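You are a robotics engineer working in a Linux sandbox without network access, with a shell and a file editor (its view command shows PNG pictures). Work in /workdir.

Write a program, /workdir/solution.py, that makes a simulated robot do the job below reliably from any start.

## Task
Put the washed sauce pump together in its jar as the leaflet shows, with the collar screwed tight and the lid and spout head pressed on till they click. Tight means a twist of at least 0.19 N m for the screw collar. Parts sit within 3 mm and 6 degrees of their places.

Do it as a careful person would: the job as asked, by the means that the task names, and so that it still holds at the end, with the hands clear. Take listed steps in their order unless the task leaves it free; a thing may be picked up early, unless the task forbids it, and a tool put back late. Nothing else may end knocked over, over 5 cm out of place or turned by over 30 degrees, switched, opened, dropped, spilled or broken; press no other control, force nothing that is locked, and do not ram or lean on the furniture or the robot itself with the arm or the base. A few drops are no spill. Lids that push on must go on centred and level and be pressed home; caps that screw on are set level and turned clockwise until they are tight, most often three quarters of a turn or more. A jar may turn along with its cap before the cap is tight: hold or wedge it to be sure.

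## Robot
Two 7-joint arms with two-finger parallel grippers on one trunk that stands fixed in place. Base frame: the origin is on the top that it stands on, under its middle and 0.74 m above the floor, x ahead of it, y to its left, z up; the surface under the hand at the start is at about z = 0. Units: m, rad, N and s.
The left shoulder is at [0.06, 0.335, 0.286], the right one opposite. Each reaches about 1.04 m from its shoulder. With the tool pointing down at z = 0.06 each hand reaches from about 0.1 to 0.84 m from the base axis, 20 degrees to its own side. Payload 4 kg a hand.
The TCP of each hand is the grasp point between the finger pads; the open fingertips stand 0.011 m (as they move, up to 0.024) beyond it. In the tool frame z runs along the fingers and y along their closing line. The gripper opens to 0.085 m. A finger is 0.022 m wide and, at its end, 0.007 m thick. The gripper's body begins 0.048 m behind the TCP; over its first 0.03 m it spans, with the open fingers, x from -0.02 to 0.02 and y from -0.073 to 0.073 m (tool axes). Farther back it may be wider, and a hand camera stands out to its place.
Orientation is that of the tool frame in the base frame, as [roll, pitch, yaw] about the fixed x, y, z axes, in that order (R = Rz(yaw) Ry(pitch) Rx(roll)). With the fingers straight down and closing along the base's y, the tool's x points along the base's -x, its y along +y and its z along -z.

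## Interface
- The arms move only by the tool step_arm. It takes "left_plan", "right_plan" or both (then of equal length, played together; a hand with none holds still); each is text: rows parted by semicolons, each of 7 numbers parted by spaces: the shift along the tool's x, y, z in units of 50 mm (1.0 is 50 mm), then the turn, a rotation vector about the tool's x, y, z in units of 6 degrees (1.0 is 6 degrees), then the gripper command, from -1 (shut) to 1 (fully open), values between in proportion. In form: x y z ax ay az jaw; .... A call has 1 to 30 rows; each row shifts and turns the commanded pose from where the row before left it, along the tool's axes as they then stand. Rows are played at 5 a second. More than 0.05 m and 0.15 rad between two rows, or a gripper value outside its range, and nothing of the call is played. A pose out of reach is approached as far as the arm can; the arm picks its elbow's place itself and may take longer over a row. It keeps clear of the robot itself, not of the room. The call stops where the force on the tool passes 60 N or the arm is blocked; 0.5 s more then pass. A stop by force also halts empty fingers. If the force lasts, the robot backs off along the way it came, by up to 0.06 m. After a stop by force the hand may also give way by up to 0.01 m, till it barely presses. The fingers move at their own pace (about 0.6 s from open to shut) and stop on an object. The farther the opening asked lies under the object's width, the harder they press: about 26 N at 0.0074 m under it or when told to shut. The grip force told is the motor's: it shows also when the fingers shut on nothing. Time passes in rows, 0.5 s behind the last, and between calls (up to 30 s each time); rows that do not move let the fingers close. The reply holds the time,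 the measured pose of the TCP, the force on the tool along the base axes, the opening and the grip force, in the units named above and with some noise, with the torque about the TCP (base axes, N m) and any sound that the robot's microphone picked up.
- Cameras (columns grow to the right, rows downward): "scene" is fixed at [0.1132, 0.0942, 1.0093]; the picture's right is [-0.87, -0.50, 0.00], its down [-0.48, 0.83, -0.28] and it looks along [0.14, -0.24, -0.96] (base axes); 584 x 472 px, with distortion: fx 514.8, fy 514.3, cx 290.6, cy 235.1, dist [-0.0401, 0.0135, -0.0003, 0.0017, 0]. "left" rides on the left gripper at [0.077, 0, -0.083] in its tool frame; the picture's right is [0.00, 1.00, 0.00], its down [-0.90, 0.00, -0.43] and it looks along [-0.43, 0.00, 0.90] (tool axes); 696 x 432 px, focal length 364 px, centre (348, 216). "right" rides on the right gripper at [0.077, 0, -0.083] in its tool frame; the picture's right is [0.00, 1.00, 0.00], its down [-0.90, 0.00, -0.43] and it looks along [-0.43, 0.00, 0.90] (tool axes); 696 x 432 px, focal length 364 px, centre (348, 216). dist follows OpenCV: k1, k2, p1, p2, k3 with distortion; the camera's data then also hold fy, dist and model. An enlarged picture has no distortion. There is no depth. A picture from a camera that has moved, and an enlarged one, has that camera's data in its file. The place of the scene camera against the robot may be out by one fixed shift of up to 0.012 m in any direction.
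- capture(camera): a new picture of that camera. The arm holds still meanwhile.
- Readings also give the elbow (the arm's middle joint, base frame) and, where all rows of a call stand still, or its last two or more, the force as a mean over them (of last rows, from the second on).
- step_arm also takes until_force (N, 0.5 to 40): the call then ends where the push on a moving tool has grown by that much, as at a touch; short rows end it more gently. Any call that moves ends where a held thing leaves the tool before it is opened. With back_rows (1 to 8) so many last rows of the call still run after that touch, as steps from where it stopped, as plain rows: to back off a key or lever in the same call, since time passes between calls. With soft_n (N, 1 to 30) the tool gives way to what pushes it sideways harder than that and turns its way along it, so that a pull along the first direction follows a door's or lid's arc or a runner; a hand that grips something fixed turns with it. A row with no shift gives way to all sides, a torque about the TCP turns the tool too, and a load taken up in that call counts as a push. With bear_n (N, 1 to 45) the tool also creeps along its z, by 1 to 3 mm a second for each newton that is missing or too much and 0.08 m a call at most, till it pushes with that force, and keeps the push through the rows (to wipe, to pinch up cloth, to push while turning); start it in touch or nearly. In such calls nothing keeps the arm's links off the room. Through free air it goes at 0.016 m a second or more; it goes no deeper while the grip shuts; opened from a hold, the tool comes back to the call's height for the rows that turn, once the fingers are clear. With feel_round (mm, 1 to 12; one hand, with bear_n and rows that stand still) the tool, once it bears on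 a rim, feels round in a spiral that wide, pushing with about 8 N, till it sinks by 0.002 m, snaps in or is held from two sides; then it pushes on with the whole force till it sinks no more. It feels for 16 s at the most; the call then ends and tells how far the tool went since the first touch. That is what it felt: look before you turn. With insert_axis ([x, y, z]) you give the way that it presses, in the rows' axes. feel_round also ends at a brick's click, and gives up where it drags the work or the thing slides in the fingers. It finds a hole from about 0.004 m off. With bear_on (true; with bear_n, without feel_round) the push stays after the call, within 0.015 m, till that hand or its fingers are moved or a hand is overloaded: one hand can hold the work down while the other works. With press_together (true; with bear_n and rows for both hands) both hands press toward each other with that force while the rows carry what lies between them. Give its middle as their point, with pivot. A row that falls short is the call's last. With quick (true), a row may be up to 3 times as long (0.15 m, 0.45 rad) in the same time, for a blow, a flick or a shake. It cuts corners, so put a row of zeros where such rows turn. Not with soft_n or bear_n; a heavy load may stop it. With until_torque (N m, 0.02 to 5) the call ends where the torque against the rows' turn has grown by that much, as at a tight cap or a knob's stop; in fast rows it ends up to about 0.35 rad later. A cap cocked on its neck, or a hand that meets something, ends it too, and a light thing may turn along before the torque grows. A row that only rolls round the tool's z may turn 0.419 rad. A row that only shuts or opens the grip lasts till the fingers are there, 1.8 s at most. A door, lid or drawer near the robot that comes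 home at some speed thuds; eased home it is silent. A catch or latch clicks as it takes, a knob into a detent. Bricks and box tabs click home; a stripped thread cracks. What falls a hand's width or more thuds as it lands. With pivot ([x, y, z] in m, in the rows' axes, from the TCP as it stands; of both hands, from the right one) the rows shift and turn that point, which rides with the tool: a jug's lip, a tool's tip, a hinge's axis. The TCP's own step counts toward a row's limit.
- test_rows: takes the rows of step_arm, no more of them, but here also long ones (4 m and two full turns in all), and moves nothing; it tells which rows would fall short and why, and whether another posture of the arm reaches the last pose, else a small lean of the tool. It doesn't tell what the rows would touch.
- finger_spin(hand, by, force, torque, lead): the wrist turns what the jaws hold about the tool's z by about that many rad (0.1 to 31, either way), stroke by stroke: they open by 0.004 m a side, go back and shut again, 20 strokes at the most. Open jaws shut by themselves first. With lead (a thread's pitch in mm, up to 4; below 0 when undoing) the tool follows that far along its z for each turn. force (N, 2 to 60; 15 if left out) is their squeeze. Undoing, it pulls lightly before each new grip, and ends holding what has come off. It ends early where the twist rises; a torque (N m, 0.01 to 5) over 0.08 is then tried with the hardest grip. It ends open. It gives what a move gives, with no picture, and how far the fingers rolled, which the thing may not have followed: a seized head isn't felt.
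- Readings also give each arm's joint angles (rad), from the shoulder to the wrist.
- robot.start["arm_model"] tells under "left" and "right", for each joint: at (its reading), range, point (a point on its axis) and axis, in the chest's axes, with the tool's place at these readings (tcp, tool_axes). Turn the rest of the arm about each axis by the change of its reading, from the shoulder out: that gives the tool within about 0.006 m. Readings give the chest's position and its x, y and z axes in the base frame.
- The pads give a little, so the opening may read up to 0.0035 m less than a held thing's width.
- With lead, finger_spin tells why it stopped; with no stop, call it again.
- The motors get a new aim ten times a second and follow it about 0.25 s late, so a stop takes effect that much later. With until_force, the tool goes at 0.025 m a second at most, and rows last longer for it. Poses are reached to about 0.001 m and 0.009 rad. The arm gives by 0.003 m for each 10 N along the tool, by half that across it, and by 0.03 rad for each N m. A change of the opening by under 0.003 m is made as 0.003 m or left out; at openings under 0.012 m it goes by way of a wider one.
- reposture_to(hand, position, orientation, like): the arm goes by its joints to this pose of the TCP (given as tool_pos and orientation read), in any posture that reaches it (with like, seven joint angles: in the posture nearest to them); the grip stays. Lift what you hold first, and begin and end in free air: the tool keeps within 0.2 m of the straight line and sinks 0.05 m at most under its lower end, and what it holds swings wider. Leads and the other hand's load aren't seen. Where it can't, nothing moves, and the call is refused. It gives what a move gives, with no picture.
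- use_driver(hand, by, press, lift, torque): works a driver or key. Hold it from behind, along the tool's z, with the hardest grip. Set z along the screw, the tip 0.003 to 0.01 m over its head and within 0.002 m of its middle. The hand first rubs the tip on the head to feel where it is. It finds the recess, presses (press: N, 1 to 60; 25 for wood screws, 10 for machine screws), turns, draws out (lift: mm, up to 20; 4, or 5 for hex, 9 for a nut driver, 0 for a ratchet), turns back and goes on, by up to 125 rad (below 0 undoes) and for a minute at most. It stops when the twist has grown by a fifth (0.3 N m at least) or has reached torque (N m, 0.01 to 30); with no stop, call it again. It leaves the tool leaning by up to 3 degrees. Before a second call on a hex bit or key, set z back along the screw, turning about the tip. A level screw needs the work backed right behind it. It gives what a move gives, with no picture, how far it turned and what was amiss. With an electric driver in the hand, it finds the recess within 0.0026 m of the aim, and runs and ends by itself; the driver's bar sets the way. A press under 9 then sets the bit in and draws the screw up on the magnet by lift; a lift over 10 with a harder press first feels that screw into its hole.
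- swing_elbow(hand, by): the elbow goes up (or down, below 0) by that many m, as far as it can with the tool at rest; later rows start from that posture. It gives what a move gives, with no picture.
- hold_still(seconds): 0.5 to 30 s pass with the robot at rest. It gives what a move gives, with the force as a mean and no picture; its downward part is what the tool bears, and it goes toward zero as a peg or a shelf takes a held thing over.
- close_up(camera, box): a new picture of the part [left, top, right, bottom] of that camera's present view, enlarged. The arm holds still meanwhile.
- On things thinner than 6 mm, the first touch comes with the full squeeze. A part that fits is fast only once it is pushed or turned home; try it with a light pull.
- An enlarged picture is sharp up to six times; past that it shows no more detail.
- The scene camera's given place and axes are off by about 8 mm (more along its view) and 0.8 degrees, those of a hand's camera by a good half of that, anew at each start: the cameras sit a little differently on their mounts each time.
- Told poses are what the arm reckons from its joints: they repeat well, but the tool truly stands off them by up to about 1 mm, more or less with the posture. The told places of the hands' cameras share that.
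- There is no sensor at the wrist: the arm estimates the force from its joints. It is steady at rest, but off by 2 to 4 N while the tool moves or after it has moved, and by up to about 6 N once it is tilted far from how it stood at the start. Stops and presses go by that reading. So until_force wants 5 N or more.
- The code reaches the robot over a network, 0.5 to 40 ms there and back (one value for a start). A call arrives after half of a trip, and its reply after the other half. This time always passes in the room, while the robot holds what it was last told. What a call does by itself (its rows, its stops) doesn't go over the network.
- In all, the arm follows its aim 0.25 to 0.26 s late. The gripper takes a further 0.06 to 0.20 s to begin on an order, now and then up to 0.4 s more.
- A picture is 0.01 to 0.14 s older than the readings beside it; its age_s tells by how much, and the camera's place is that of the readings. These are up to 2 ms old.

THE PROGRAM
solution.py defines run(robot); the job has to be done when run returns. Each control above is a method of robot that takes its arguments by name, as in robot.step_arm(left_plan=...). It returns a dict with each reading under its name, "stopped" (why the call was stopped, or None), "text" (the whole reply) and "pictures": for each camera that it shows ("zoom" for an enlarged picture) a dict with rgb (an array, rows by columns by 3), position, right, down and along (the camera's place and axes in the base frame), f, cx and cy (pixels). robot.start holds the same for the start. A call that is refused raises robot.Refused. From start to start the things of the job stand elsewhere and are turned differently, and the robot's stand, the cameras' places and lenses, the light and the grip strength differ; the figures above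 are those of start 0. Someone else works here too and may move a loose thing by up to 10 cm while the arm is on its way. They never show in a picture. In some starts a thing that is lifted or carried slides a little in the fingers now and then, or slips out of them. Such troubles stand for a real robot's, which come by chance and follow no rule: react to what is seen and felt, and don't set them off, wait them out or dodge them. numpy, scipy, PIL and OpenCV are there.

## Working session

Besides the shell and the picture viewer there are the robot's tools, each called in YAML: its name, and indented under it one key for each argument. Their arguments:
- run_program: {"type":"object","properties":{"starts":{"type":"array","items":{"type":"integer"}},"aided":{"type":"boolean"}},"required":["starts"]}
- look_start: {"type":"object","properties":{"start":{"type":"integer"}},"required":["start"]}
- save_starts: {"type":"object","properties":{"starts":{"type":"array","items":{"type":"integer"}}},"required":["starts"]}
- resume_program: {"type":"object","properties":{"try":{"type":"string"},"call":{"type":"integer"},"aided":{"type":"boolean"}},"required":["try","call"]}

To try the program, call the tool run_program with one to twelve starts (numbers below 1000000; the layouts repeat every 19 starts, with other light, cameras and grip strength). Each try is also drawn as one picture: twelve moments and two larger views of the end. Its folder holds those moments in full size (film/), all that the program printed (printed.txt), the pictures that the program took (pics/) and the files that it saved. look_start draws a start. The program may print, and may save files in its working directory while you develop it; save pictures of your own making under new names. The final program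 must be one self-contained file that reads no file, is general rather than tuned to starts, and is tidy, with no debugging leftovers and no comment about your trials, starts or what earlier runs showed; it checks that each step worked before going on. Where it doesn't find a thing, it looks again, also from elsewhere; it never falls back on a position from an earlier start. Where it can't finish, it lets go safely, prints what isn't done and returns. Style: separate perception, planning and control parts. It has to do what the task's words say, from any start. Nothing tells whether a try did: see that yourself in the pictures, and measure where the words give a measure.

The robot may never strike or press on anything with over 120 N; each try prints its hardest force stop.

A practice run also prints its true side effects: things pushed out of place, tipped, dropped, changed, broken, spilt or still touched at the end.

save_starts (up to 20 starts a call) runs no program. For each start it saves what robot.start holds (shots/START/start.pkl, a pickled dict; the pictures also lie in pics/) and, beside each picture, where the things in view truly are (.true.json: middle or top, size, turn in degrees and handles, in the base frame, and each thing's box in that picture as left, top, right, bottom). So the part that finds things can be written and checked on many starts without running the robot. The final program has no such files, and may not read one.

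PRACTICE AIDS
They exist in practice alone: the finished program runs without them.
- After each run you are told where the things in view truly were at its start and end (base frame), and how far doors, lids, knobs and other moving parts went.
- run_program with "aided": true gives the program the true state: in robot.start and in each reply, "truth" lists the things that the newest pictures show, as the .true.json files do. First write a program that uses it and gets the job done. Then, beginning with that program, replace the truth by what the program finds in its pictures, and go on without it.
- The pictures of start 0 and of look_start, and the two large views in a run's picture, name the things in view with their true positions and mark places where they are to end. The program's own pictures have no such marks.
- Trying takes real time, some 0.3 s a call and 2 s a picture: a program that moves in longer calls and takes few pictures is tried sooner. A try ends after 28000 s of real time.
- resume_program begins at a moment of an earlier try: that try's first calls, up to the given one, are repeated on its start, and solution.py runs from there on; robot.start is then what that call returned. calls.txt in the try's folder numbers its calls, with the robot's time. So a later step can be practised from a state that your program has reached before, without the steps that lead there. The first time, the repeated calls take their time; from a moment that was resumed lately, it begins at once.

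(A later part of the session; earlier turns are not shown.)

View /workdir/v/a.png

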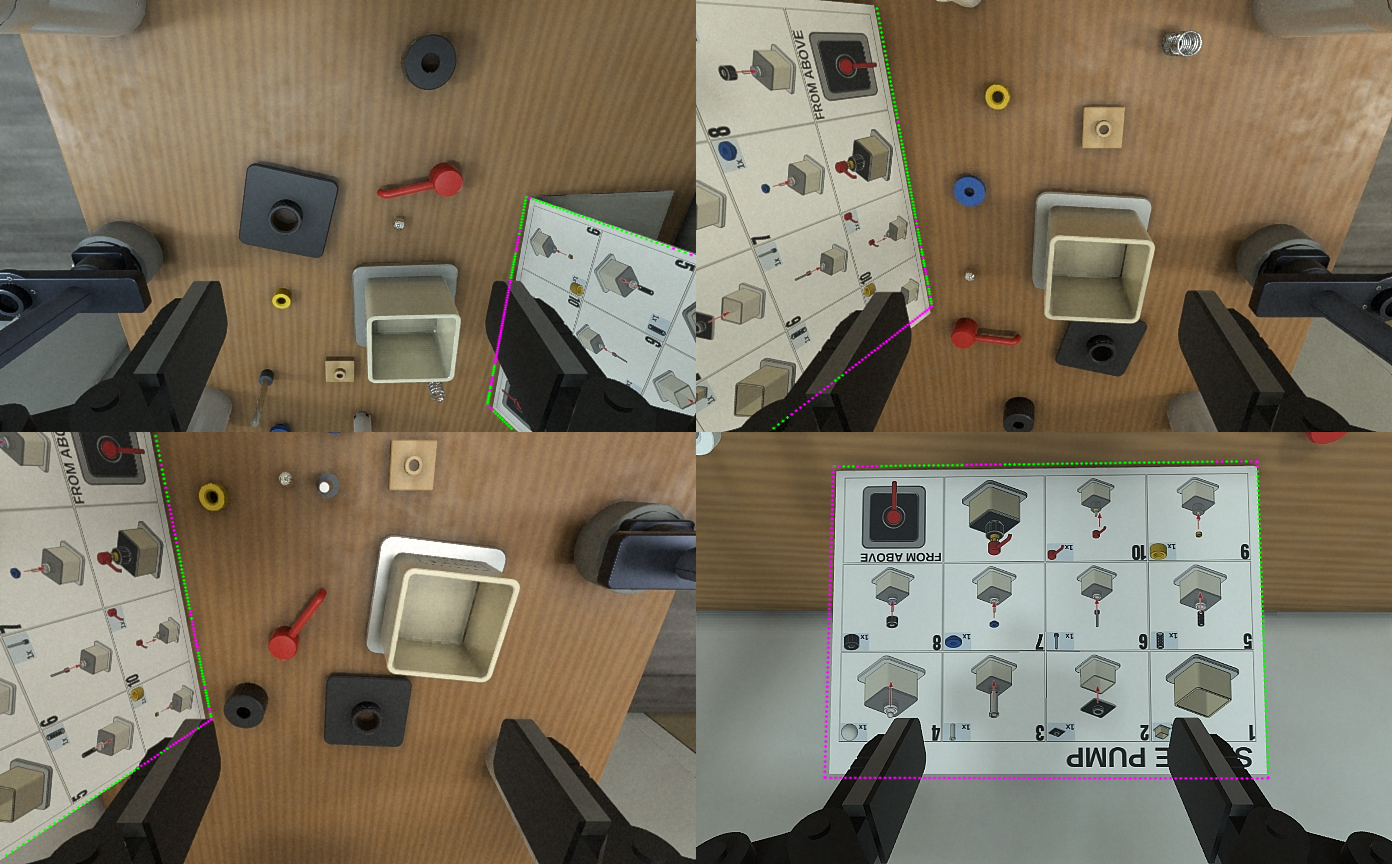

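```bash
cd /workdir && ls -la . src dev && cat src/00_head.py src/10_geometry.py src/20_shapes.py
```

```text
.:
total 68
drwxr-xr-x  9 agent agent  4096 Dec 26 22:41 .
drwxr-xr-x 22 root  root   4096 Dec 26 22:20 ..
drwxr-xr-x  2 agent agent  4096 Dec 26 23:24 dev
drwxr-xr-x  2 agent agent  4096 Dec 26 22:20 pics
drwxr-xr-x 38 agent agent  4096 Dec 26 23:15 runs
drwxr-xr-x 21 agent agent  4096 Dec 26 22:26 shots
-rw-r--r--  1 agent agent 31107 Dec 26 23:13 solution.py
drwxr-xr-x  2 agent agent  4096 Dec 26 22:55 src
drwxr-xr-x  3 agent agent  4096 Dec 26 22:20 start0
drwxr-xr-x  2 agent agent  4096 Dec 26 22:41 v

dev:
total 120
drwxr-xr-x 2 agent agent 4096 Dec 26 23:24 .
drwxr-xr-x 9 agent agent 4096 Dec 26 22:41 ..
-rw-r--r-- 1 agent agent 3036 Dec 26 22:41 ba.py
-rw-r--r-- 1 agent agent  336 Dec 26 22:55 build.py
-rw-r--r-- 1 agent agent 1486 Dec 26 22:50 cal.pkl
-rw-r--r-- 1 agent agent 1298 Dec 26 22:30 e1.py
-rw-r--r-- 1 agent agent 1853 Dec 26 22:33 e2.py
-rw-r--r-- 1 agent agent 1539 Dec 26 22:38 e3.py
-rw-r--r-- 1 agent agent 2392 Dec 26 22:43 e4.py
-rw-r--r-- 1 agent agent 5876 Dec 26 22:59 e5.py
-rw-r--r-- 1 agent agent  708 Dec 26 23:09 e6.py
-rw-r--r-- 1 agent agent 4598 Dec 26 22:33 explib.py
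-rw-r--r-- 1 agent agent  950 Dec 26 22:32 kin0.py
-rw-r--r-- 1 agent agent 2063 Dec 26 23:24 lib.py
-rw-r--r-- 1 agent agent  680 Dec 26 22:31 mont.py
-rw-r--r-- 1 agent agent  621 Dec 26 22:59 show.py
-rw-r--r-- 1 agent agent 3765 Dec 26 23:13 spy.py
-rw-r--r-- 1 agent agent  705 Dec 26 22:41 t1.py
-rw-r--r-- 1 agent agent  691 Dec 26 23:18 t10.py
-rw-r--r-- 1 agent agent  486 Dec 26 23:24 t11.py
-rw-r--r-- 1 agent agent  442 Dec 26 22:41 t2.py
-rw-r--r-- 1 agent agent 1020 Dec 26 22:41 t3.py
-rw-r--r-- 1 agent agent  780 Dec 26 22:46 t4.py
-rw-r--r-- 1 agent agent 1646 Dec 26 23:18 t5.py
-rw-r--r-- 1 agent agent 1625 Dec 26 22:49 t6.py
-rw-r--r-- 1 agent agent  591 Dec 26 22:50 t7.py
-rw-r--r-- 1 agent agent 1679 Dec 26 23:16 t8.py
-rw-r--r-- 1 agent agent 1618 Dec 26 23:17 t9.py

src:
total 52
drwxr-xr-x 2 agent agent 4096 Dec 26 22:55 .
drwxr-xr-x 9 agent agent 4096 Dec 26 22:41 ..
-rw-r--r-- 1 agent agent  639 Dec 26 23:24 00_head.py
-rw-r--r-- 1 agent agent 2470 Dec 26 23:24 10_geometry.py
-rw-r--r-- 1 agent agent 9243 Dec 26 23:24 20_shapes.py
-rw-r--r-- 1 agent agent 2246 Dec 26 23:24 25_parts.py
-rw-r--r-- 1 agent agent  927 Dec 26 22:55 27_hand.py
-rw-r--r-- 1 agent agent 7931 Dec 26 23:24 30_edges.py
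-rw-r--r-- 1 agent agent 2076 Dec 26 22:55 50_planning.py
-rw-r--r-- 1 agent agent 3205 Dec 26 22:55 60_control.py
"""Puts the sauce pump together in its jar, in the order of the leaflet.

The file has five parts: geometry, the shapes of the things, perception, planning and control.
The job itself comes last. Units are m, rad and N, and poses are 4 x 4 matrices in the base frame.
"""
from copy import copy
from dataclasses import dataclass
from functools import cached_property
from itertools import product

import cv2
import numpy as np
from scipy.optimize import least_squares
from scipy.spatial.transform import Rotation

MM = 0.001
AHEAD, LEFT, UP = np.eye(3)


class Trouble(Exception):
    """A step did not work out; the message says why."""


# ======================================================================================
# Geometry
# ======================================================================================

def make_pose(position=(0, 0, 0), rotation=None):
    pose = np.eye(4)
    pose[:3, 3] = position
    if rotation is not None:
        pose[:3, :3] = rotation
    return pose


def turn(rotvec):
    return Rotation.from_rotvec(rotvec).as_matrix()


def rotvec_of(rotation):
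    return Rotation.from_matrix(rotation).as_rotvec()


def turn_onto(start, end):
    """The least rotation that takes one unit vector onto another."""
    axis = np.cross(start, end)
    return turn(unit(axis) * np.arctan2(np.linalg.norm(axis), start @ end))


def upright(x, y, z=0.0, yaw=0.0):
    return make_pose((x, y, z), turn([0, 0, yaw]))


def inverse(pose):
    return make_pose(-pose[:3, :3].T @ pose[:3, 3], pose[:3, :3].T)


def transform(pose, points):
    return np.asarray(points) @ pose[:3, :3].T + pose[:3, 3]


def shifted(pose, shift):
    return make_pose(pose[:3, 3] + shift, pose[:3, :3])


def raised(pose, height):
    return shifted(pose, height * UP)


def displaced(pose, step, frame):
    """The pose after a shift (step[:3]) and a turn (step[3:]) in the given frame."""
    return frame @ make_pose(step[:3], turn(step[3:])) @ inverse(frame) @ pose


def blend(start, end, share):
    rotation = start[:3, :3] @ turn(share * rotvec_of(start[:3, :3].T @ end[:3, :3]))
    return make_pose((1 - share) * start[:3, 3] + share * end[:3, 3], rotation)


def distance(a, b):
    return float(np.linalg.norm(a[:3, 3] - b[:3, 3]))


def ground_distance(a, b):
    return float(np.linalg.norm(a[:2, 3] - b[:2, 3]))


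def angle_between(a, b):
    return float(np.linalg.norm(rotvec_of(a[:3, :3].T @ b[:3, :3])))


def yaw_of(pose):
    return float(np.arctan2(pose[1, 0], pose[0, 0]))


def tilt_of(pose):
    return float(np.arccos(np.clip(pose[2, 2], -1, 1)))


def wrap(angle, period=2 * np.pi):
    return (angle + period / 2) % period - period / 2


def unit(vectors):
    return vectors / np.maximum(np.linalg.norm(vectors, axis=-1, keepdims=True), 1e-12)


def heading(yaw):
    return np.array([np.cos(yaw), np.sin(yaw), 0.0])


def tool_pose(position, yaw, pitch=0.0):
    """Fingers down, the hand's camera looking towards yaw; pitch swings the fingers that way too."""
    return make_pose(position, turn([0, 0, yaw]) @ turn([0, -pitch, 0]) @ np.diag([-1.0, 1.0, -1.0]))

# ======================================================================================
# Shapes: what the things and the hands look like
# ======================================================================================

class Box:
    """A box between two corners."""

    def __init__(self, corner, opposite):
        self.low, self.high = np.minimum(corner, opposite), np.maximum(corner, opposite)

    @property
    def corners(self):
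        return np.array(list(product(*zip(self.low, self.high))))

    def gap(self, points):
        return np.linalg.norm(np.maximum(np.maximum(self.low - points, points - self.high), 0), axis=-1)

    def entry(self, points, eye):
        """How far from each point its line to the eye enters the box; infinite where it misses."""
        rays = unit(eye - points) + 1e-12
        first, second = (self.low - points) / rays, (self.high - points) / rays
        enters, leaves = np.maximum(np.minimum(first, second).max(axis=1), 0), np.maximum(first, second).min(axis=1)
        return np.where((leaves > enters) & (enters < np.linalg.norm(eye - points, axis=1)), enters, np.inf)

    def hides(self, points, eye):
        return np.isfinite(self.entry(points, eye)) & (self.gap(eye) > 0)


class Turned:
    """A solid swept round its z axis from a closed profile of (radius, height) in mm.

    With a core, the profile runs round a rectangle of these half widths, which rounds its corners.
    The profile's corners are the edges that a camera sees, but for those listed as blank.
    """
    CELL = 0.1 * MM
    RAY_STEPS = np.cumsum(np.minimum(0.3 * MM * 1.15 ** np.arange(64), 2.5 * MM))

    def __init__(self, profile, core=(0, 0), frame=None, blank=()):
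        self.profile, self.core = np.array(profile, float) * MM, np.array(core) * MM
        self.frame = np.eye(4) if frame is None else frame
        self.corners = [corner for i, corner in enumerate(self.profile) if corner[0] > 0 and i not in blank]
        (_, bottom), (radius, top) = self.profile.min(axis=0), self.profile.max(axis=0)
        self.bounds = Box((*(-self.core - radius), bottom), (*(self.core + radius), top))
        self.floor = bottom - 2 * self.CELL
        cells = np.rint((self.profile - [0, self.floor]) / self.CELL).astype(np.int32)
        section = cv2.fillPoly(np.zeros(cells.max(axis=0)[::-1] + 3, np.uint8), [cells], 1)
        self.section = cv2.erode(section, np.ones((3, 3), np.uint8))

    def contains(self, local):
        radius = np.linalg.norm(np.maximum(np.abs(local[..., :2]) - self.core, 0), axis=-1)
        rows = np.clip((local[..., 2] - self.floor) / self.CELL + 0.5, 0, self.section.shape[0] - 1)
        columns = np.minimum(radius / self.CELL + 0.5, self.section.shape[1] - 1)
        return self.section[rows.astype(int), columns.astype(int)] > 0

    def hides(self, points, eye):
        points, eye = transform(inverse(self.frame), points), transform(inverse(self.frame), eye)
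        entry = self.bounds.entry(points, eye)
        hidden = np.isfinite(entry)
        lengths = entry[hidden, None] + self.RAY_STEPS
        along_rays = points[hidden, None] + unit(eye - points[hidden])[:, None] * lengths[..., None]
        hidden[hidden] = self.contains(along_rays).any(axis=1)
        return hidden

    def loop(self, radius, height, spacing):
        """Points and tangents all round the solid at one point of its profile."""
        count = 4 * max(2, int(np.ceil(radius * np.pi / 2 / spacing)))
        angles = (np.arange(count) + 0.5) * 2 * np.pi / count
        outward = np.stack([np.cos(angles), np.sin(angles)], axis=1)
        points = radius * outward + self.core * np.sign(outward)
        for side in np.array([[1, 0], [0, 1], [-1, 0], [0, -1]]):
            half = abs(self.core @ side[::-1])
            run = np.linspace(-half, half, int(2 * half / spacing) + 2)[1:-1, None]
            points = np.vstack([points, side * (self.core + radius) + run * side[::-1]])
            outward = np.vstack([outward, np.tile(side, (len(run), 1))])
        tangents = np.stack([-outward[:, 1], outward[:, 0], np.zeros(len(points))], axis=1)
        return np.column_stack([points, np.full(len(points), height)]), tangents

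    def outlines(self, eye, spacing):
        """The straight outlines of the round walls, as seen from the eye."""
        lines = []
        for (radius, bottom), (next_radius, top) in zip(self.profile, self.profile[1:]):
            if radius == next_radius > 0 and top - bottom > spacing and np.hypot(*eye[:2]) > 1.2 * radius:
                heights = np.arange(bottom + spacing / 2, top, spacing)
                for sign in (-1, 1):
                    angle = np.arctan2(eye[1], eye[0]) + sign * np.arccos(radius / np.hypot(*eye[:2]))
                    lines.append((radius * heading(angle) + np.outer(heights, UP), np.tile(UP, (len(heights), 1))))
        return lines

    def edges(self, eye, spacing):
        lines = [self.loop(radius, height, spacing) for radius, height in self.corners]
        if not self.core.any():
            lines += self.outlines(transform(inverse(self.frame), eye), spacing)
        return [(transform(self.frame, points), tangents @ self.frame[:3, :3].T) for points, tangents in lines]

    def surface(self, spacing):
        parts = []
        for start, end in zip(self.profile, np.roll(self.profile, -1, axis=0)):
            count = int(np.linalg.norm(end - start) / spacing) + 1
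            parts += [self.loop(*corner, spacing)[0] for corner in np.linspace(start, end, count, endpoint=False)
                      if corner[0] > 0]
        across = [np.linspace(-half, half, int(2 * half / spacing) + 1) for half in self.core]
        parts += [np.array(list(product(*across, [height]))) for radius, height in self.profile if radius == 0]
        return transform(self.frame, np.vstack(parts))


class Sphere(Turned):
    """A ball that rests on z = 0."""

    def __init__(self, radius):
        angles = np.linspace(0, np.pi, 25)
        super().__init__(radius * np.stack([np.sin(angles), 1 - np.cos(angles)], axis=1))
        self.radius = radius * MM

    def edges(self, eye, spacing):
        sight = eye - self.radius * UP
        sine = self.radius / np.linalg.norm(sight)
        frame = make_pose(self.radius * UP, turn_onto(UP, unit(sight)))
        points, tangents = self.loop(self.radius * np.sqrt(1 - sine ** 2), self.radius * sine, spacing)
        return [(transform(frame, points), tangents @ frame[:3, :3].T)]


class Coil(Turned):
    """A right-handed spring of round wire; rises lists (turns, height in mm) along the wire."""

    def __init__(self, radius, wire, rises):
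        self.turns, heights = np.array(rises, float).T
        top = heights[-1] + wire
        super().__init__([(radius - wire, 0), (radius + wire, 0), (radius + wire, top), (radius - wire, top)])
        self.radius, self.wire, self.heights = radius * MM, wire * MM, heights * MM

    def contains(self, local):
        share = np.arctan2(local[..., 1], local[..., 0]) / (2 * np.pi) % 1
        nearest = np.rint(np.interp(local[..., 2], self.heights, self.turns) - share) + share
        above = local[..., 2] - np.interp(nearest, self.turns, self.heights)
        return np.hypot(np.hypot(local[..., 0], local[..., 1]) - self.radius, above) < 0.8 * self.wire

    def edges(self, eye, spacing):
        turns = np.arange(0, self.turns[-1], 1.5 * spacing / (2 * np.pi * self.radius))
        line = np.column_stack([self.radius * np.cos(2 * np.pi * turns), self.radius * np.sin(2 * np.pi * turns),
                                np.interp(turns, self.turns, self.heights)])
        tangents = unit(np.gradient(line, axis=0))
        across = self.wire * unit(np.cross(tangents, eye - line))
        return [(line + across, tangents), (line - across, tangents)]


class Shape:
    """One or more solids in a common frame. Grain is the spacing of the points that stand for its surface."""

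    def __init__(self, *solids, grain=3 * MM):
        self.solids, self.grain = solids, grain

    def hides(self, points, eye):
        """Which points lie behind this shape, as seen from the eye."""
        return np.any([solid.hides(points, eye) for solid in self.solids], axis=0)

    def edges(self, eye, spacing):
        """Points and tangents of the edges that the eye sees."""
        lines = [line for solid in self.solids for line in solid.edges(eye, spacing * self.grain / (3 * MM))]
        points, tangents = (np.vstack(part) for part in zip(*lines))
        seen = ~self.hides(points, eye)
        return points[seen], tangents[seen]

    @cached_property
    def surface(self):
        points = np.vstack([solid.surface(self.grain) for solid in self.solids])
        return points[np.unique(np.rint(points / self.grain), axis=0, return_index=True)[1]]

    @cached_property
    def middle(self):
        return (self.surface.min(axis=0) + self.surface.max(axis=0)) / 2

    @cached_property
    def radius(self):
        return float(np.linalg.norm(self.surface - self.middle, axis=1).max())

    def heights(self, pose):
        """The lowest and the highest z of the shape at the pose."""
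        heights = transform(pose, self.surface)[:, 2]
        return heights.min(), heights.max()
```

```bash
cd /workdir && cat src/25_parts.py src/27_hand.py src/30_edges.py
```

```text
def lying_along(start, direction):
    """A frame at start (in mm) whose z axis runs in the given direction of the y-z plane."""
    return make_pose(np.array(start) * MM, turn([np.arctan2(-direction[0], direction[1]), 0, 0]))


SHAPES = dict(
    jar=Shape(Turned([(0, 0), (14, 0), (14, 9), (13, 10), (0, 10)], core=(63, 63)),
              Turned([(4, 10), (10, 10), (10, 99), (9, 100), (5, 100), (4, 99)], core=(50, 50), blank=(0,))),
    lid=Shape(Turned([(0, 8), (11, 8), (11, 12), (9, 14), (0, 14)], core=(50, 50)),
              Turned([(16.3, 8), (22.2, 8), (22.2, 14), (22.2, 33), (21.2, 34), (18.3, 34), (16.3, 32)],
                     blank=(0, 1))),
    barrel=Shape(Turned([(0, 0), (13, 0), (16, 3), (16, 114), (20.8, 114), (20.8, 121.6), (20.4, 122),
                         (14.7, 122), (12.7, 120), (12.7, 10), (0, 10)], blank=(9,))),
    ball=Shape(Sphere(9)),
    spring=Shape(Coil(11, 1, [(0, 1), (1, 3), (9, 55), (10, 57)])),
    plunger=Shape(Turned([(0, 0), (10.4, 0), (12.4, 2), (12.4, 16), (6, 16), (6, 94.2), (4.2, 96), (0, 96)])),
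    bush=Shape(Turned([(8.6, 0), (11.4, 0), (12.4, 1), (12.4, 8), (20.4, 8), (20.4, 16.6), (20, 17),
                       (6.8, 17), (6.4, 16.6), (6.4, 2.2)])),
    collar=Shape(Turned([(23, 0), (28, 0), (28, 34.5), (26.5, 36), (10.3, 36), (9.8, 35.5), (9.8, 32), (23, 32)])),
    ring=Shape(Turned([(8.6, 0), (13.5, 0), (13.9, 0.4), (13.9, 15.6), (13.5, 16), (8.6, 16),
                       (6.7, 14.1), (6.7, 1.9)])),
    spout=Shape(Turned([(8.6, 0), (18, 0), (19, 1), (19, 30), (17, 32), (0, 32), (0, 14), (6, 14), (6, 2.5)]),
                Turned([(0, 0), (5.2, 0), (5.2, 60), (0, 60)], frame=lying_along((0, -18, 22), (-1, 0)),
                       blank=(1, 2)),
                Turned([(0, 0), (5.2, 0), (5.2, 13), (0, 13)], frame=lying_along((0, -80.5, 20), (-0.45, -0.9)),
                       blank=(1,))),
    leaflet=Shape(Turned([(0, -2), (1, -2), (1, 0), (0, 0)], core=(152, 209), blank=(1,),
                         frame=make_pose((0.0765, 0, 0.1335), turn([0, -np.radians(60), 0]))), grain=0.012),
    rest=Shape(Turned([(0, 0), (1, 0), (1, 10), (0, 10)], core=(24, 24)),
               Turned([(5.5, 10), (9.3, 10), (9.3, 20), (5.5, 20)], blank=(0,))),
)

def fingertip(opening):
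    """How far the fingertips stand beyond the TCP."""
    return float(np.sqrt(0.05715 ** 2 - (opening / 2 - 0.0054) ** 2)) - 0.0325


def hand_shape(opening):
    """Boxes round the hand and the wrist, in the tool frame."""
    tip, half = fingertip(opening), opening / 2
    boxes = [Box((-0.02, -0.038, -0.08), (0.02, 0.038, -0.048)),
             Box((-0.056, -0.045, -0.15), (0.045, 0.045, -0.076)),
             Box((0.04, -0.022, -0.12), (0.098, 0.022, -0.074)),
             Box((-0.05, -0.05, -0.36), (0.09, 0.05, -0.145))]
    for side in (-1, 1):
        boxes += [Box((-0.011, side * half, tip - 0.006), (0.011, side * (half + 0.0075), tip)),
                  Box((-0.011, side * half, tip - 0.045), (0.011, side * (half + 0.015), tip - 0.006)),
                  Box((-0.02, side * max(half - 0.012, 0.007), -0.08), (0.02, side * (half + 0.035), tip - 0.045))]
    return Shape(*boxes)


# ======================================================================================
# Perception
# ======================================================================================

class View:
    """A picture with the pose of its camera. Screens are the (shape, pose) that may stand in the way."""

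    def __init__(self, picture, pose, screens=()):
        self.rgb = np.asarray(picture["rgb"], np.float32)
        self.pose, self.screens = pose, list(screens)
        self.focal = picture["f"]
        self.centre = np.array([picture["cx"], picture["cy"]]) - 0.5
        self.size = np.array(self.rgb.shape[1::-1])

    @property
    def eye(self):
        return self.pose[:3, 3]

    def pixels(self, local):
        return local[..., :2] / np.maximum(local[..., 2:], 1e-3) * self.focal + self.centre

    def project(self, points):
        return self.pixels(transform(inverse(self.pose), points))

    def on_plane(self, pixels, height=0.0):
        """Where the rays through these pixels meet a level plane."""
        slopes = (np.asarray(pixels, float) - self.centre) / self.focal
        rays = np.concatenate([slopes, np.ones_like(slopes[..., :1])], axis=-1) @ self.pose[:3, :3].T
        return self.eye + rays * (height - self.eye[2]) / np.minimum(rays[..., 2:], -1e-3)

    def shows(self, points, border=3):
        """Which points lie in the picture and behind none of its screens, a list of (shape, pose)."""
        pixels = self.project(points)
        seen = np.all((pixels > border) & (pixels < self.size - 1 - border), axis=-1)
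        for shape, pose in self.screens:
            to_shape = inverse(pose)
            seen[seen] = ~shape.hides(transform(to_shape, points[seen]), transform(to_shape, self.eye))
        return seen

    def pixel_size(self, point):
        return np.linalg.norm(point - self.eye) / self.focal

    @cached_property
    def tensor(self):
        """Products (xx, xy, yy) of the picture's gradients, in units of its grain."""
        image = cv2.GaussianBlur(np.log(self.rgb + 25), (0, 0), 0.9)
        gx, gy = (cv2.Scharr(image, cv2.CV_32F, *order) / 32 for order in ((1, 0), (0, 1)))
        tensor = np.dstack([(gx * gx).sum(axis=2), (gx * gy).sum(axis=2), (gy * gy).sum(axis=2)])
        grain = np.median(tensor[..., 0] + tensor[..., 2])
        return tensor / np.float32(np.clip(grain, 0.003 ** 2, 0.012 ** 2))

    def directions(self, blur):
        """A map of the edges' directions, as doubled angles, spread over blur pixels."""
        xx, xy, yy = np.moveaxis(self.tensor, 2, 0)
        doubled = np.dstack([xx - yy, 2 * xy]) / (xx + yy + EDGE_LEVEL ** 2)[..., None]
        return cv2.GaussianBlur(doubled, (0, 0), blur)


EDGE_LEVEL = 4.0        # an edge of this many grains counts half


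def sample(image, pixels):
    pixels = pixels.astype(np.float32)
    return cv2.remap(image, pixels[..., 0], pixels[..., 1], cv2.INTER_LINEAR)


def visible_edges(shape, pose, view, spacing):
    """The shape's edges that the view shows: points in its own frame and normals in the picture."""
    points, tangents = shape.edges(transform(inverse(pose), view.eye), spacing)
    seen = view.shows(transform(pose, points))
    points, tangents = points[seen], tangents[seen]
    along = unit(view.project(transform(pose, points + 1e-4 * tangents)) - view.project(transform(pose, points)))
    return points, along[:, ::-1] * [1, -1]


@dataclass
class Matches:
    """Edge points of a shape and the edges of a picture that lie next to them."""
    view: View
    points: np.ndarray
    normals: np.ndarray
    pixels: np.ndarray
    weights: np.ndarray

    def misses(self, camera_from_shape):
        """How far each point is from its edge, in m at the point."""
        local = transform(camera_from_shape, self.points)
        return ((self.view.pixels(local) - self.pixels) * self.normals).sum(axis=1) * local[:, 2] / self.view.focal


def match_edges(shape, pose, view, reach, spacing=1.2 * MM):
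    """Looks across each visible edge point, reach metres either way, for the picture's nearest clear edge."""
    points, normals = visible_edges(shape, pose, view, spacing)
    if len(points) == 0:
        return Matches(view, points, normals, normals, np.zeros(0))
    span = max(reach / view.pixel_size(pose[:3, 3]), 1.5)
    offsets = np.arange(-np.ceil(span) - 1, np.ceil(span) + 2)
    start = view.project(transform(pose, points))
    xx, xy, yy = np.moveaxis(sample(view.tensor, start[:, None] + offsets[:, None] * normals[:, None]), 2, 0)
    nx, ny = normals[:, :1], normals[:, 1:]
    energy = np.maximum(xx * nx * nx + 2 * xy * nx * ny + yy * ny * ny, 0)
    strength = np.sqrt(energy)
    before, middle, after = strength[:, :-2], strength[:, 1:-1], strength[:, 2:]
    clear = (energy / (xx + yy + 1e-6)) ** 4 * energy / (energy + EDGE_LEVEL ** 2)
    merit = clear[:, 1:-1] * ((middle > before) & (middle >= after))
    rows = np.arange(len(points))
    best = np.argmax(merit * np.exp(-0.5 * (offsets[1:-1] / (0.7 * span)) ** 2), axis=1)
    b, m, a = before[rows, best], middle[rows, best], after[rows, best]
    offset = offsets[1:-1][best] + np.clip(0.5 * (a - b) / np.maximum(2 * m - a - b, 1e-6), -0.5, 0.5)
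    return Matches(view, points, normals, start + offset[:, None] * normals, merit[rows, best])


def robust(misses, weights, scale):
    """Residuals whose squares grow slowly beyond the scale, so that stray edges count for little."""
    return np.sign(misses) * np.sqrt(weights * np.log1p((misses / scale) ** 2))


@dataclass
class Fit:
    """Where a shape was found, and the share of its visible edges that the picture bears out."""
    pose: np.ndarray
    support: float
    count: int


def support_of(shape, pose, view):
    tolerance = max(0.4 * MM, 1.2 * view.pixel_size(pose[:3, 3]))
    found = match_edges(shape, pose, view, tolerance)
    close = np.abs(found.misses(inverse(view.pose) @ pose)) < tolerance
    return Fit(pose, float((found.weights * close).sum() / max(len(close), 10)), len(close))


def refine(shape, pose, view, frame, spread, reaches=(2 * MM, 1 * MM, 0.5 * MM, 0.3 * MM)):
    """Moves the shape onto the picture's edges. Spread tells how free each shift and turn in the frame is."""
    spread, step, to_camera = np.asarray(spread, float), np.zeros(6), inverse(view.pose)
    for reach in reaches:
        found = match_edges(shape, displaced(pose, step * spread, frame), view, reach)
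        if found.weights.sum() < 5:
            break
        weights = found.weights * 40 / found.weights.sum()

        def residuals(values):
            misses = found.misses(to_camera @ displaced(pose, values * spread, frame))
            return np.concatenate([robust(misses, weights, reach / 2), values])

        step = least_squares(residuals, step, max_nfev=8, diff_step=None, x_scale=1.0).x
    return support_of(shape, displaced(pose, step * spread, frame), view)


def search(shape, pose, view, shifts, blur):
    """Tries the shape at each of the shifts; returns the best score and its pose. Blur is in m."""
    pixel = view.pixel_size(pose[:3, 3])
    points, normals = visible_edges(shape, pose, view, 2.5 * MM)
    if len(points) < 10:
        return 0.0, pose
    blur = round(max(blur / pixel, 0.8), 1)
    doubled = np.stack([normals[:, 0] ** 2 - normals[:, 1] ** 2, 2 * normals[:, 0] * normals[:, 1]], axis=1)
    pixels = view.project(transform(pose, points) + shifts[:, None])
    scores = (sample(view.directions(blur), pixels) * doubled).sum(axis=2).mean(axis=1)
    return float(scores.max()), shifted(pose, shifts[np.argmax(scores)])


def grid(first, second, reach, step):
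    """Shifts along two directions, as far as reach."""
    run = np.arange(-np.ceil(reach / step), np.ceil(reach / step) + 1) * step
    a, b = (values.ravel() for values in np.meshgrid(run, run))
    near = np.hypot(a, b) <= reach + step
    return np.outer(a[near], first) + np.outer(b[near], second)
```

```bash
cd /workdir && cat src/50_planning.py src/60_control.py dev/build.py dev/spy.py dev/lib.py dev/show.py dev/mont.py
```

```text
# ======================================================================================
# Planning
# ======================================================================================

SIDES = dict(left=1, right=-1)
UPPER_ARM, FOREARM, WRIST = 0.4207, 0.3144, 0.3095
JOINT_SIGNS = dict(left=np.array([-1, 1, 1, 1, 1, 1, 1]), right=np.array([1, 1, -1, 1, -1, 1, -1]))
TRAVEL_HEIGHT = 0.32


def shoulder(side):
    return np.array([0.06, 0.3354 * SIDES[side], 0.2859])


def parking_pose(side):
    return tool_pose((0.33, 0.46 * SIDES[side], 0.36), -SIDES[side] * np.pi / 2)


def joints_for(side, pose):
    """The joint angles that bring the tool to the pose with the elbow up."""
    span = pose[:3, 3] - WRIST * pose[:3, 2] - shoulder(side)
    swing = np.arctan2(span[1], span[0])
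    elbow = np.arccos(np.clip((span @ span - UPPER_ARM ** 2 - FOREARM ** 2) / (2 * UPPER_ARM * FOREARM), -1, 1))
    lean = np.arctan2(np.hypot(*span[:2]), span[2])
    lean -= np.arctan2(FOREARM * np.sin(elbow), UPPER_ARM + FOREARM * np.cos(elbow))
    wrist = turn([0, -lean - elbow, 0]) @ turn([0, 0, -swing]) @ pose[:3, :3] @ np.diag([-1, -1, 1])
    twist = wrap(np.arctan2(wrist[1, 2], wrist[0, 2]), np.pi)
    wrist = turn([0, 0, -twist]) @ wrist
    bend, roll = np.arctan2(wrist[0, 2], wrist[2, 2]), np.arctan2(wrist[1, 0], wrist[1, 1])
    return np.array([swing, lean, 0, elbow, twist, bend, roll]) * JOINT_SIGNS[side]


def leeway(side, pose):
    """How far the joints are from their limits at the pose; below 0 it is out of reach."""
    swing, _, _, elbow, twist, bend, roll = np.abs(joints_for(side, pose))
    return min(elbow - 0.3, 2.53 - elbow, 2.04 - bend, 2.9 - roll, 1.3 - twist, 2.2 - swing)


def clearance(pose, opening, obstacles):
    """The least gap between the hand at the pose and the obstacles, which are points."""
    local = transform(inverse(pose), obstacles)
    local = local[np.all((local > (-0.09, -0.11, -0.39)) & (local < (0.13, 0.11, 0.055)), axis=1)]
    return min(box.gap(local).min(initial=0.03) for box in hand_shape(opening).solids)


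# ======================================================================================
# Control
# ======================================================================================

class Arm:
    """One arm: its latest readings, the pose that it was last sent to, and its moves."""
    ROW_SHIFT, ROW_TURN, ROWS_PER_CALL = 0.05, np.radians(6), 30
    WIDEST = 0.085

    def __init__(self, robot, side):
        self.robot, self.side = robot, side
        self.read(robot.start)
        self.aim, self.asked_opening = self.pose, min(self.opening, self.WIDEST)

    def read(self, reply):
        self.reply = reply
        rotation = Rotation.from_euler("xyz", reply[f"{self.side}_orientation"]).as_matrix()
        self.pose = make_pose(reply[f"{self.side}_tool_pos"], rotation)
        self.force = np.array(reply[f"{self.side}_force"])
        self.torque = np.array(reply[f"{self.side}_ft_torque"])
        self.joints = np.array(reply[f"{self.side}_joint angles"])
        self.opening = reply[f"{self.side}_opening"]
        return reply

    def row(self, start, end):
        step = inverse(start) @ end
        numbers = [*step[:3, 3] / self.ROW_SHIFT, *rotvec_of(step[:3, :3]) / self.ROW_TURN,
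                   2 * self.asked_opening / self.WIDEST - 1]
        return " ".join(f"{number:.6f}" for number in numbers)

    def follow(self, poses, **options):
        """Plays one row for each pose. Returns why it stopped early, or None."""
        for first in range(0, len(poses), self.ROWS_PER_CALL):
            part = [self.aim, *poses[first:first + self.ROWS_PER_CALL]]
            plan = "; ".join(self.row(a, b) for a, b in zip(part, part[1:]))
            stopped = self.read(self.robot.step_arm(**{f"{self.side}_plan": plan}, **options))["stopped"]
            strayed = distance(self.pose, part[-1]) > 5 * MM or angle_between(self.pose, part[-1]) > 0.05
            self.aim = self.pose if stopped or strayed else part[-1]
            if stopped or strayed:
                return stopped or "it fell short"
        return None

    def move(self, *goals, step=0.03, rest=0, **options):
        """Goes straight from goal to goal by step metres a row, then stays there for rest rows."""
        poses = []
        for start, end in zip([self.aim, *goals], goals):
            count = int(max(distance(start, end) / step, angle_between(start, end) / 0.13)) + 1
            poses += [blend(start, end, (i + 1) / count) for i in range(count)]
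        return self.follow(poses + [goals[-1]] * rest, **options)

    def swing(self, pose):
        """Goes by its joints to the pose, where the elbow will be up."""
        self.read(self.robot.reposture_to(
            hand=self.side, position=pose[:3, 3].tolist(), like=joints_for(self.side, pose).tolist(),
            orientation=Rotation.from_matrix(pose[:3, :3]).as_euler("xyz").tolist()))
        self.aim = self.pose if self.reply["stopped"] else pose
        return self.reply["stopped"]

    def set_fingers(self, opening):
        self.asked_opening = float(np.clip(opening, 0, self.WIDEST))
        self.follow([self.aim] * 4)

    def rest(self, seconds=0.5):
        self.read(self.robot.hold_still(seconds=seconds))

import glob,sys
# build.py [extra files...] -> solution.py
parts=[open(f).read() for f in sorted(glob.glob('/workdir/src/*.py'))]+[open(f).read() for f in sys.argv[1:]]
src='\n\n\n'.join(p.strip('\n') for p in parts)+'\n'
compile(src,'solution.py','exec')
open('/workdir/solution.py','w').write(src)
print(len(src.split('\n')),'lines')
import pickle, time as _time
np.set_printoptions(precision=4, suppress=True, linewidth=200)
NAMES={'sauce jar':'jar','pump barrel':'barrel','valve ball':'ball','pump spring':'spring','pump plunger':'plunger','guide bush':'bush','portion ring':'ring','jar lid':'lid','screw collar':'collar','spout head':'spout','ball rest':'rest','leaflet':'leaflet'}
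LOG=open('log.txt','w')
def log(*a): print(*a,file=LOG,flush=True)
class Spy:
    """Logs every call."""
    def __init__(s,robot):
        s._r=robot; s.start=robot.start; s.Refused=robot.Refused; s.T={}; s.n=0; s.watch=[]; s.note(robot.start); s.t=0; s.h=None; s.side='left'
    def note(s,r):
        t=r.get('truth')
        if t is None: return
        if isinstance(t,dict): t=t.get('things',t)
        for x in t:
            n=NAMES[x['name']]; o=s.T.get(n); s.T[n]=x
            if o and n not in s.watch and (np.linalg.norm(np.subtract(o['centre'],x['centre']))>0.0015 or abs(o['tilt']-x['tilt'])>1 or (n in('jar','lid','spout','collar') and abs(o['yaw']-x['yaw'])>1)):
                log('      ** moved',n,o['centre'],o['yaw'],o['tilt'],'->',x['centre'],x['yaw'],x['tilt'])
    def inhand(s,r):
        n=s.watch[0]; t=r.get('truth'); side=getattr(s,'side','left')
        if t is None: return
        if isinstance(t,dict): t=t.get('things',t)
        t=[x for x in t if NAMES[x['name']]==n]
        if not t: return
        t=t[0]; o=s.T.get(n)
        if r[side+'_grasp_force']>5 and r[side+'_opening']>0.004:
            R=Rotation.from_euler('xyz',r[side+'_orientation']).as_matrix(); h=R.T@(np.array(t['centre'])-r[side+'_tool_pos'])*1e3
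            if getattr(s,'h',None) is not None and (np.linalg.norm(h-s.h[0])>1.9 or (abs(t['tilt']-s.h[1])>1 and n!='ball')): log('      ** slid',n,np.round(h-s.h[0],1),'tilt',s.h[1],t['tilt'],'Fz',r[side+'_force'][2],'z',r[side+'_tool_pos'][2]); s.h=None
            if getattr(s,'h',None) is None: s.h=(h,t['tilt'])
        else:
            s.h=None
            if o and np.linalg.norm(np.subtract(o['centre'],t['centre'])[:2])>0.0025: log('      ** shifted',n,o['centre'],o['yaw'],'->',t['centre'],t['yaw'],t['tilt'],'tool',r[side+'_tool_pos'])
    def __getattr__(s,name):
        def call(**kw):
            s.n+=1
            r=getattr(s._r,name)(**kw)
            if s.watch and name in('step_arm','reposture_to'): s.inhand(r)
            side=kw.get('hand') or ('left' if 'left_plan' in kw else 'right' if 'right_plan' in kw else None)
            if side: s.side=side
            side=getattr(s,'side','left')
            if name not in('capture','close_up','test_rows'):
                extra=[l for l in r['text'].split('\n') if not l.startswith(('left_','right_','chest','time'))]
                opts={k:v for k,v in kw.items() if k not in('left_plan','right_plan','hand','position','orientation','like','seconds')}
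                f=lambda v,k=1,d=1:' '.join(f'{x*k:.{d}f}' for x in v)
                tr=' '.join(f"{n}:{f(s.T[n]['centre'],1e3,0)} y{s.T[n]['yaw']:.0f} t{s.T[n]['tilt']}" for n in s.watch if n in s.T)
                s.note(r)
                tr=' '.join(f"{n}:{f(s.T[n]['centre'],1e3,0)} y{s.T[n]['yaw']:.0f} t{s.T[n]['tilt']}" for n in s.watch if n in s.T)
                log(f"  {s.n} {name[:4]} {side[0]} t{r['time']:.1f} p {f(r[side+'_tool_pos'],1e3)} F {f(r[side+'_force'])} Tz {r[side+'_ft_torque'][2]:.3f} w {r[side+'_opening']*1e3:.1f} g {r[side+'_grasp_force']:.0f}",opts or '',tr,'STOP '+r['stopped'] if r['stopped'] else '',' | '.join(extra))
            else: s.note(r)
            return r
        return call
def true_pose(t):
    n=NAMES[t['name']]; c=np.array(t['centre'],float); yaw=np.radians(t['yaw'])
    P=upright(c[0],c[1],c[2]-t['size'][2]/2,yaw)
    if n=='spout': P=P@upright(0,0.036)
    return P
import glob,pickle,sys,time,json,os
_src=''.join(open(f).read() for f in sorted(glob.glob('/workdir/src/*.py')))
exec(compile(_src,'all','exec'))
np.set_printoptions(precision=4, suppress=True, linewidth=200)
NAMES={'sauce jar':'jar','pump barrel':'barrel','valve ball':'ball','pump spring':'spring','pump plunger':'plunger','guide bush':'bush','portion ring':'ring','jar lid':'lid','screw collar':'collar','spout head':'spout','ball rest':'rest','leaflet':'leaflet'}
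def true_pose(t):
    n=NAMES[t['name']]; c=np.array(t['centre'],float); yaw=np.radians(t['yaw'])
    P=upright(c[0],c[1],0,yaw)
    if n=='spout': P=P@upright(0,0.036)
    if n=='leaflet': P=P@upright(0,0,0,np.pi/2)@upright(-0.0965,0)
    return P
def load(s,run='006'):
    T,recs=pickle.load(open(glob.glob(f'/workdir/runs/{run}_start{s}/recs.pkl')[0],'rb'))
    for r in recs: r['rgb']=cv2.imdecode(r['rgb'],1)
    return {NAMES[k]:true_pose(v) for k,v in T.items()},recs
def loadpic(f):
    p=json.load(open(f[:-4]+'.json')); p['rgb']=cv2.imread(f)[...,::-1].copy(); return p
def draw(view,items,scale=1,gain=1.0,spacing=1.2e-3):
    im=np.clip(view.rgb[...,::-1]*gain,0,255).astype(np.uint8).copy()
    if scale!=1: im=cv2.resize(im,None,fx=scale,fy=scale,interpolation=cv2.INTER_CUBIC)
    for shape,pose in items:
        m=match_edges(shape,pose,view,0.4e-3,spacing)
        if not len(m.points): continue
        px=(view.project(transform(pose,m.points))+0.5)*scale-0.5
        for p,w in zip(px,m.weights):
            cv2.circle(im,tuple(np.rint(p*16).astype(int)),12,(0,255,0) if w>0.4 else (255,0,255),-1,cv2.LINE_AA,4)
    return im
def tile(ims,cols):
    ims=list(ims); H=max(i.shape[0] for i in ims);W=max(i.shape[1] for i in ims)
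    ims=[cv2.copyMakeBorder(i,0,H-i.shape[0],0,W-i.shape[1],0) for i in ims]
    while len(ims)%cols: ims.append(np.zeros_like(ims[0]))
    return np.vstack([np.hstack(ims[i:i+cols]) for i in range(0,len(ims),cols)])

a_=0.4458
MOUNT0=make_pose([0.077,0,-0.083],np.column_stack([[0,1,0],[-np.cos(a_),0,-np.sin(a_)],[-np.sin(a_),0,np.cos(a_)]]))
import sys,re,glob
# show.py run start [section-regex] [line-regex]
f=glob.glob(f'/workdir/runs/*{sys.argv[1]}_start{sys.argv[2]}/log.txt')[0]
sec=sys.argv[3] if len(sys.argv)>3 else '.'; pat=sys.argv[4] if len(sys.argv)>4 else '.'
on=sec=='.'
for l in open(f):
    if l.startswith('=='): on=bool(re.search(sec,l))
    l=re.sub(r"(left|right) joints allow a turn about the tool's z of: \[[^\]]*\]( \| )?",'',l.rstrip())
    l=re.sub(r"stopped in row \d+ \((left|right) hand\): the force on the tool changed by as much as was asked;[^|]*",'touch ',l)
    if on and (re.search(pat,l) or l.startswith('==')): print(l[:330])
import sys,glob,cv2,numpy as np
# mont.py out cols scale crop files...
out,cols,scale,crop=sys.argv[1],int(sys.argv[2]),float(sys.argv[3]),int(sys.argv[4])
ims=[]
for f in sys.argv[5:]:
    im=cv2.imread(f)
    if crop: im=im[:,crop:-crop]
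    im=cv2.resize(im,None,fx=scale,fy=scale,interpolation=cv2.INTER_AREA)
    cv2.putText(im,f.split('/')[-1][:-4],(3,12),0,0.45,(0,255,255),1)
    ims.append(im)
H=max(i.shape[0] for i in ims);W=max(i.shape[1] for i in ims)
ims=[cv2.copyMakeBorder(i,0,H-i.shape[0],0,W-i.shape[1],0) for i in ims]
while len(ims)%cols: ims.append(np.zeros_like(ims[0]))
cv2.imwrite(out,np.vstack([np.hstack(ims[i:i+cols]) for i in range(0,len(ims),cols)]))
```

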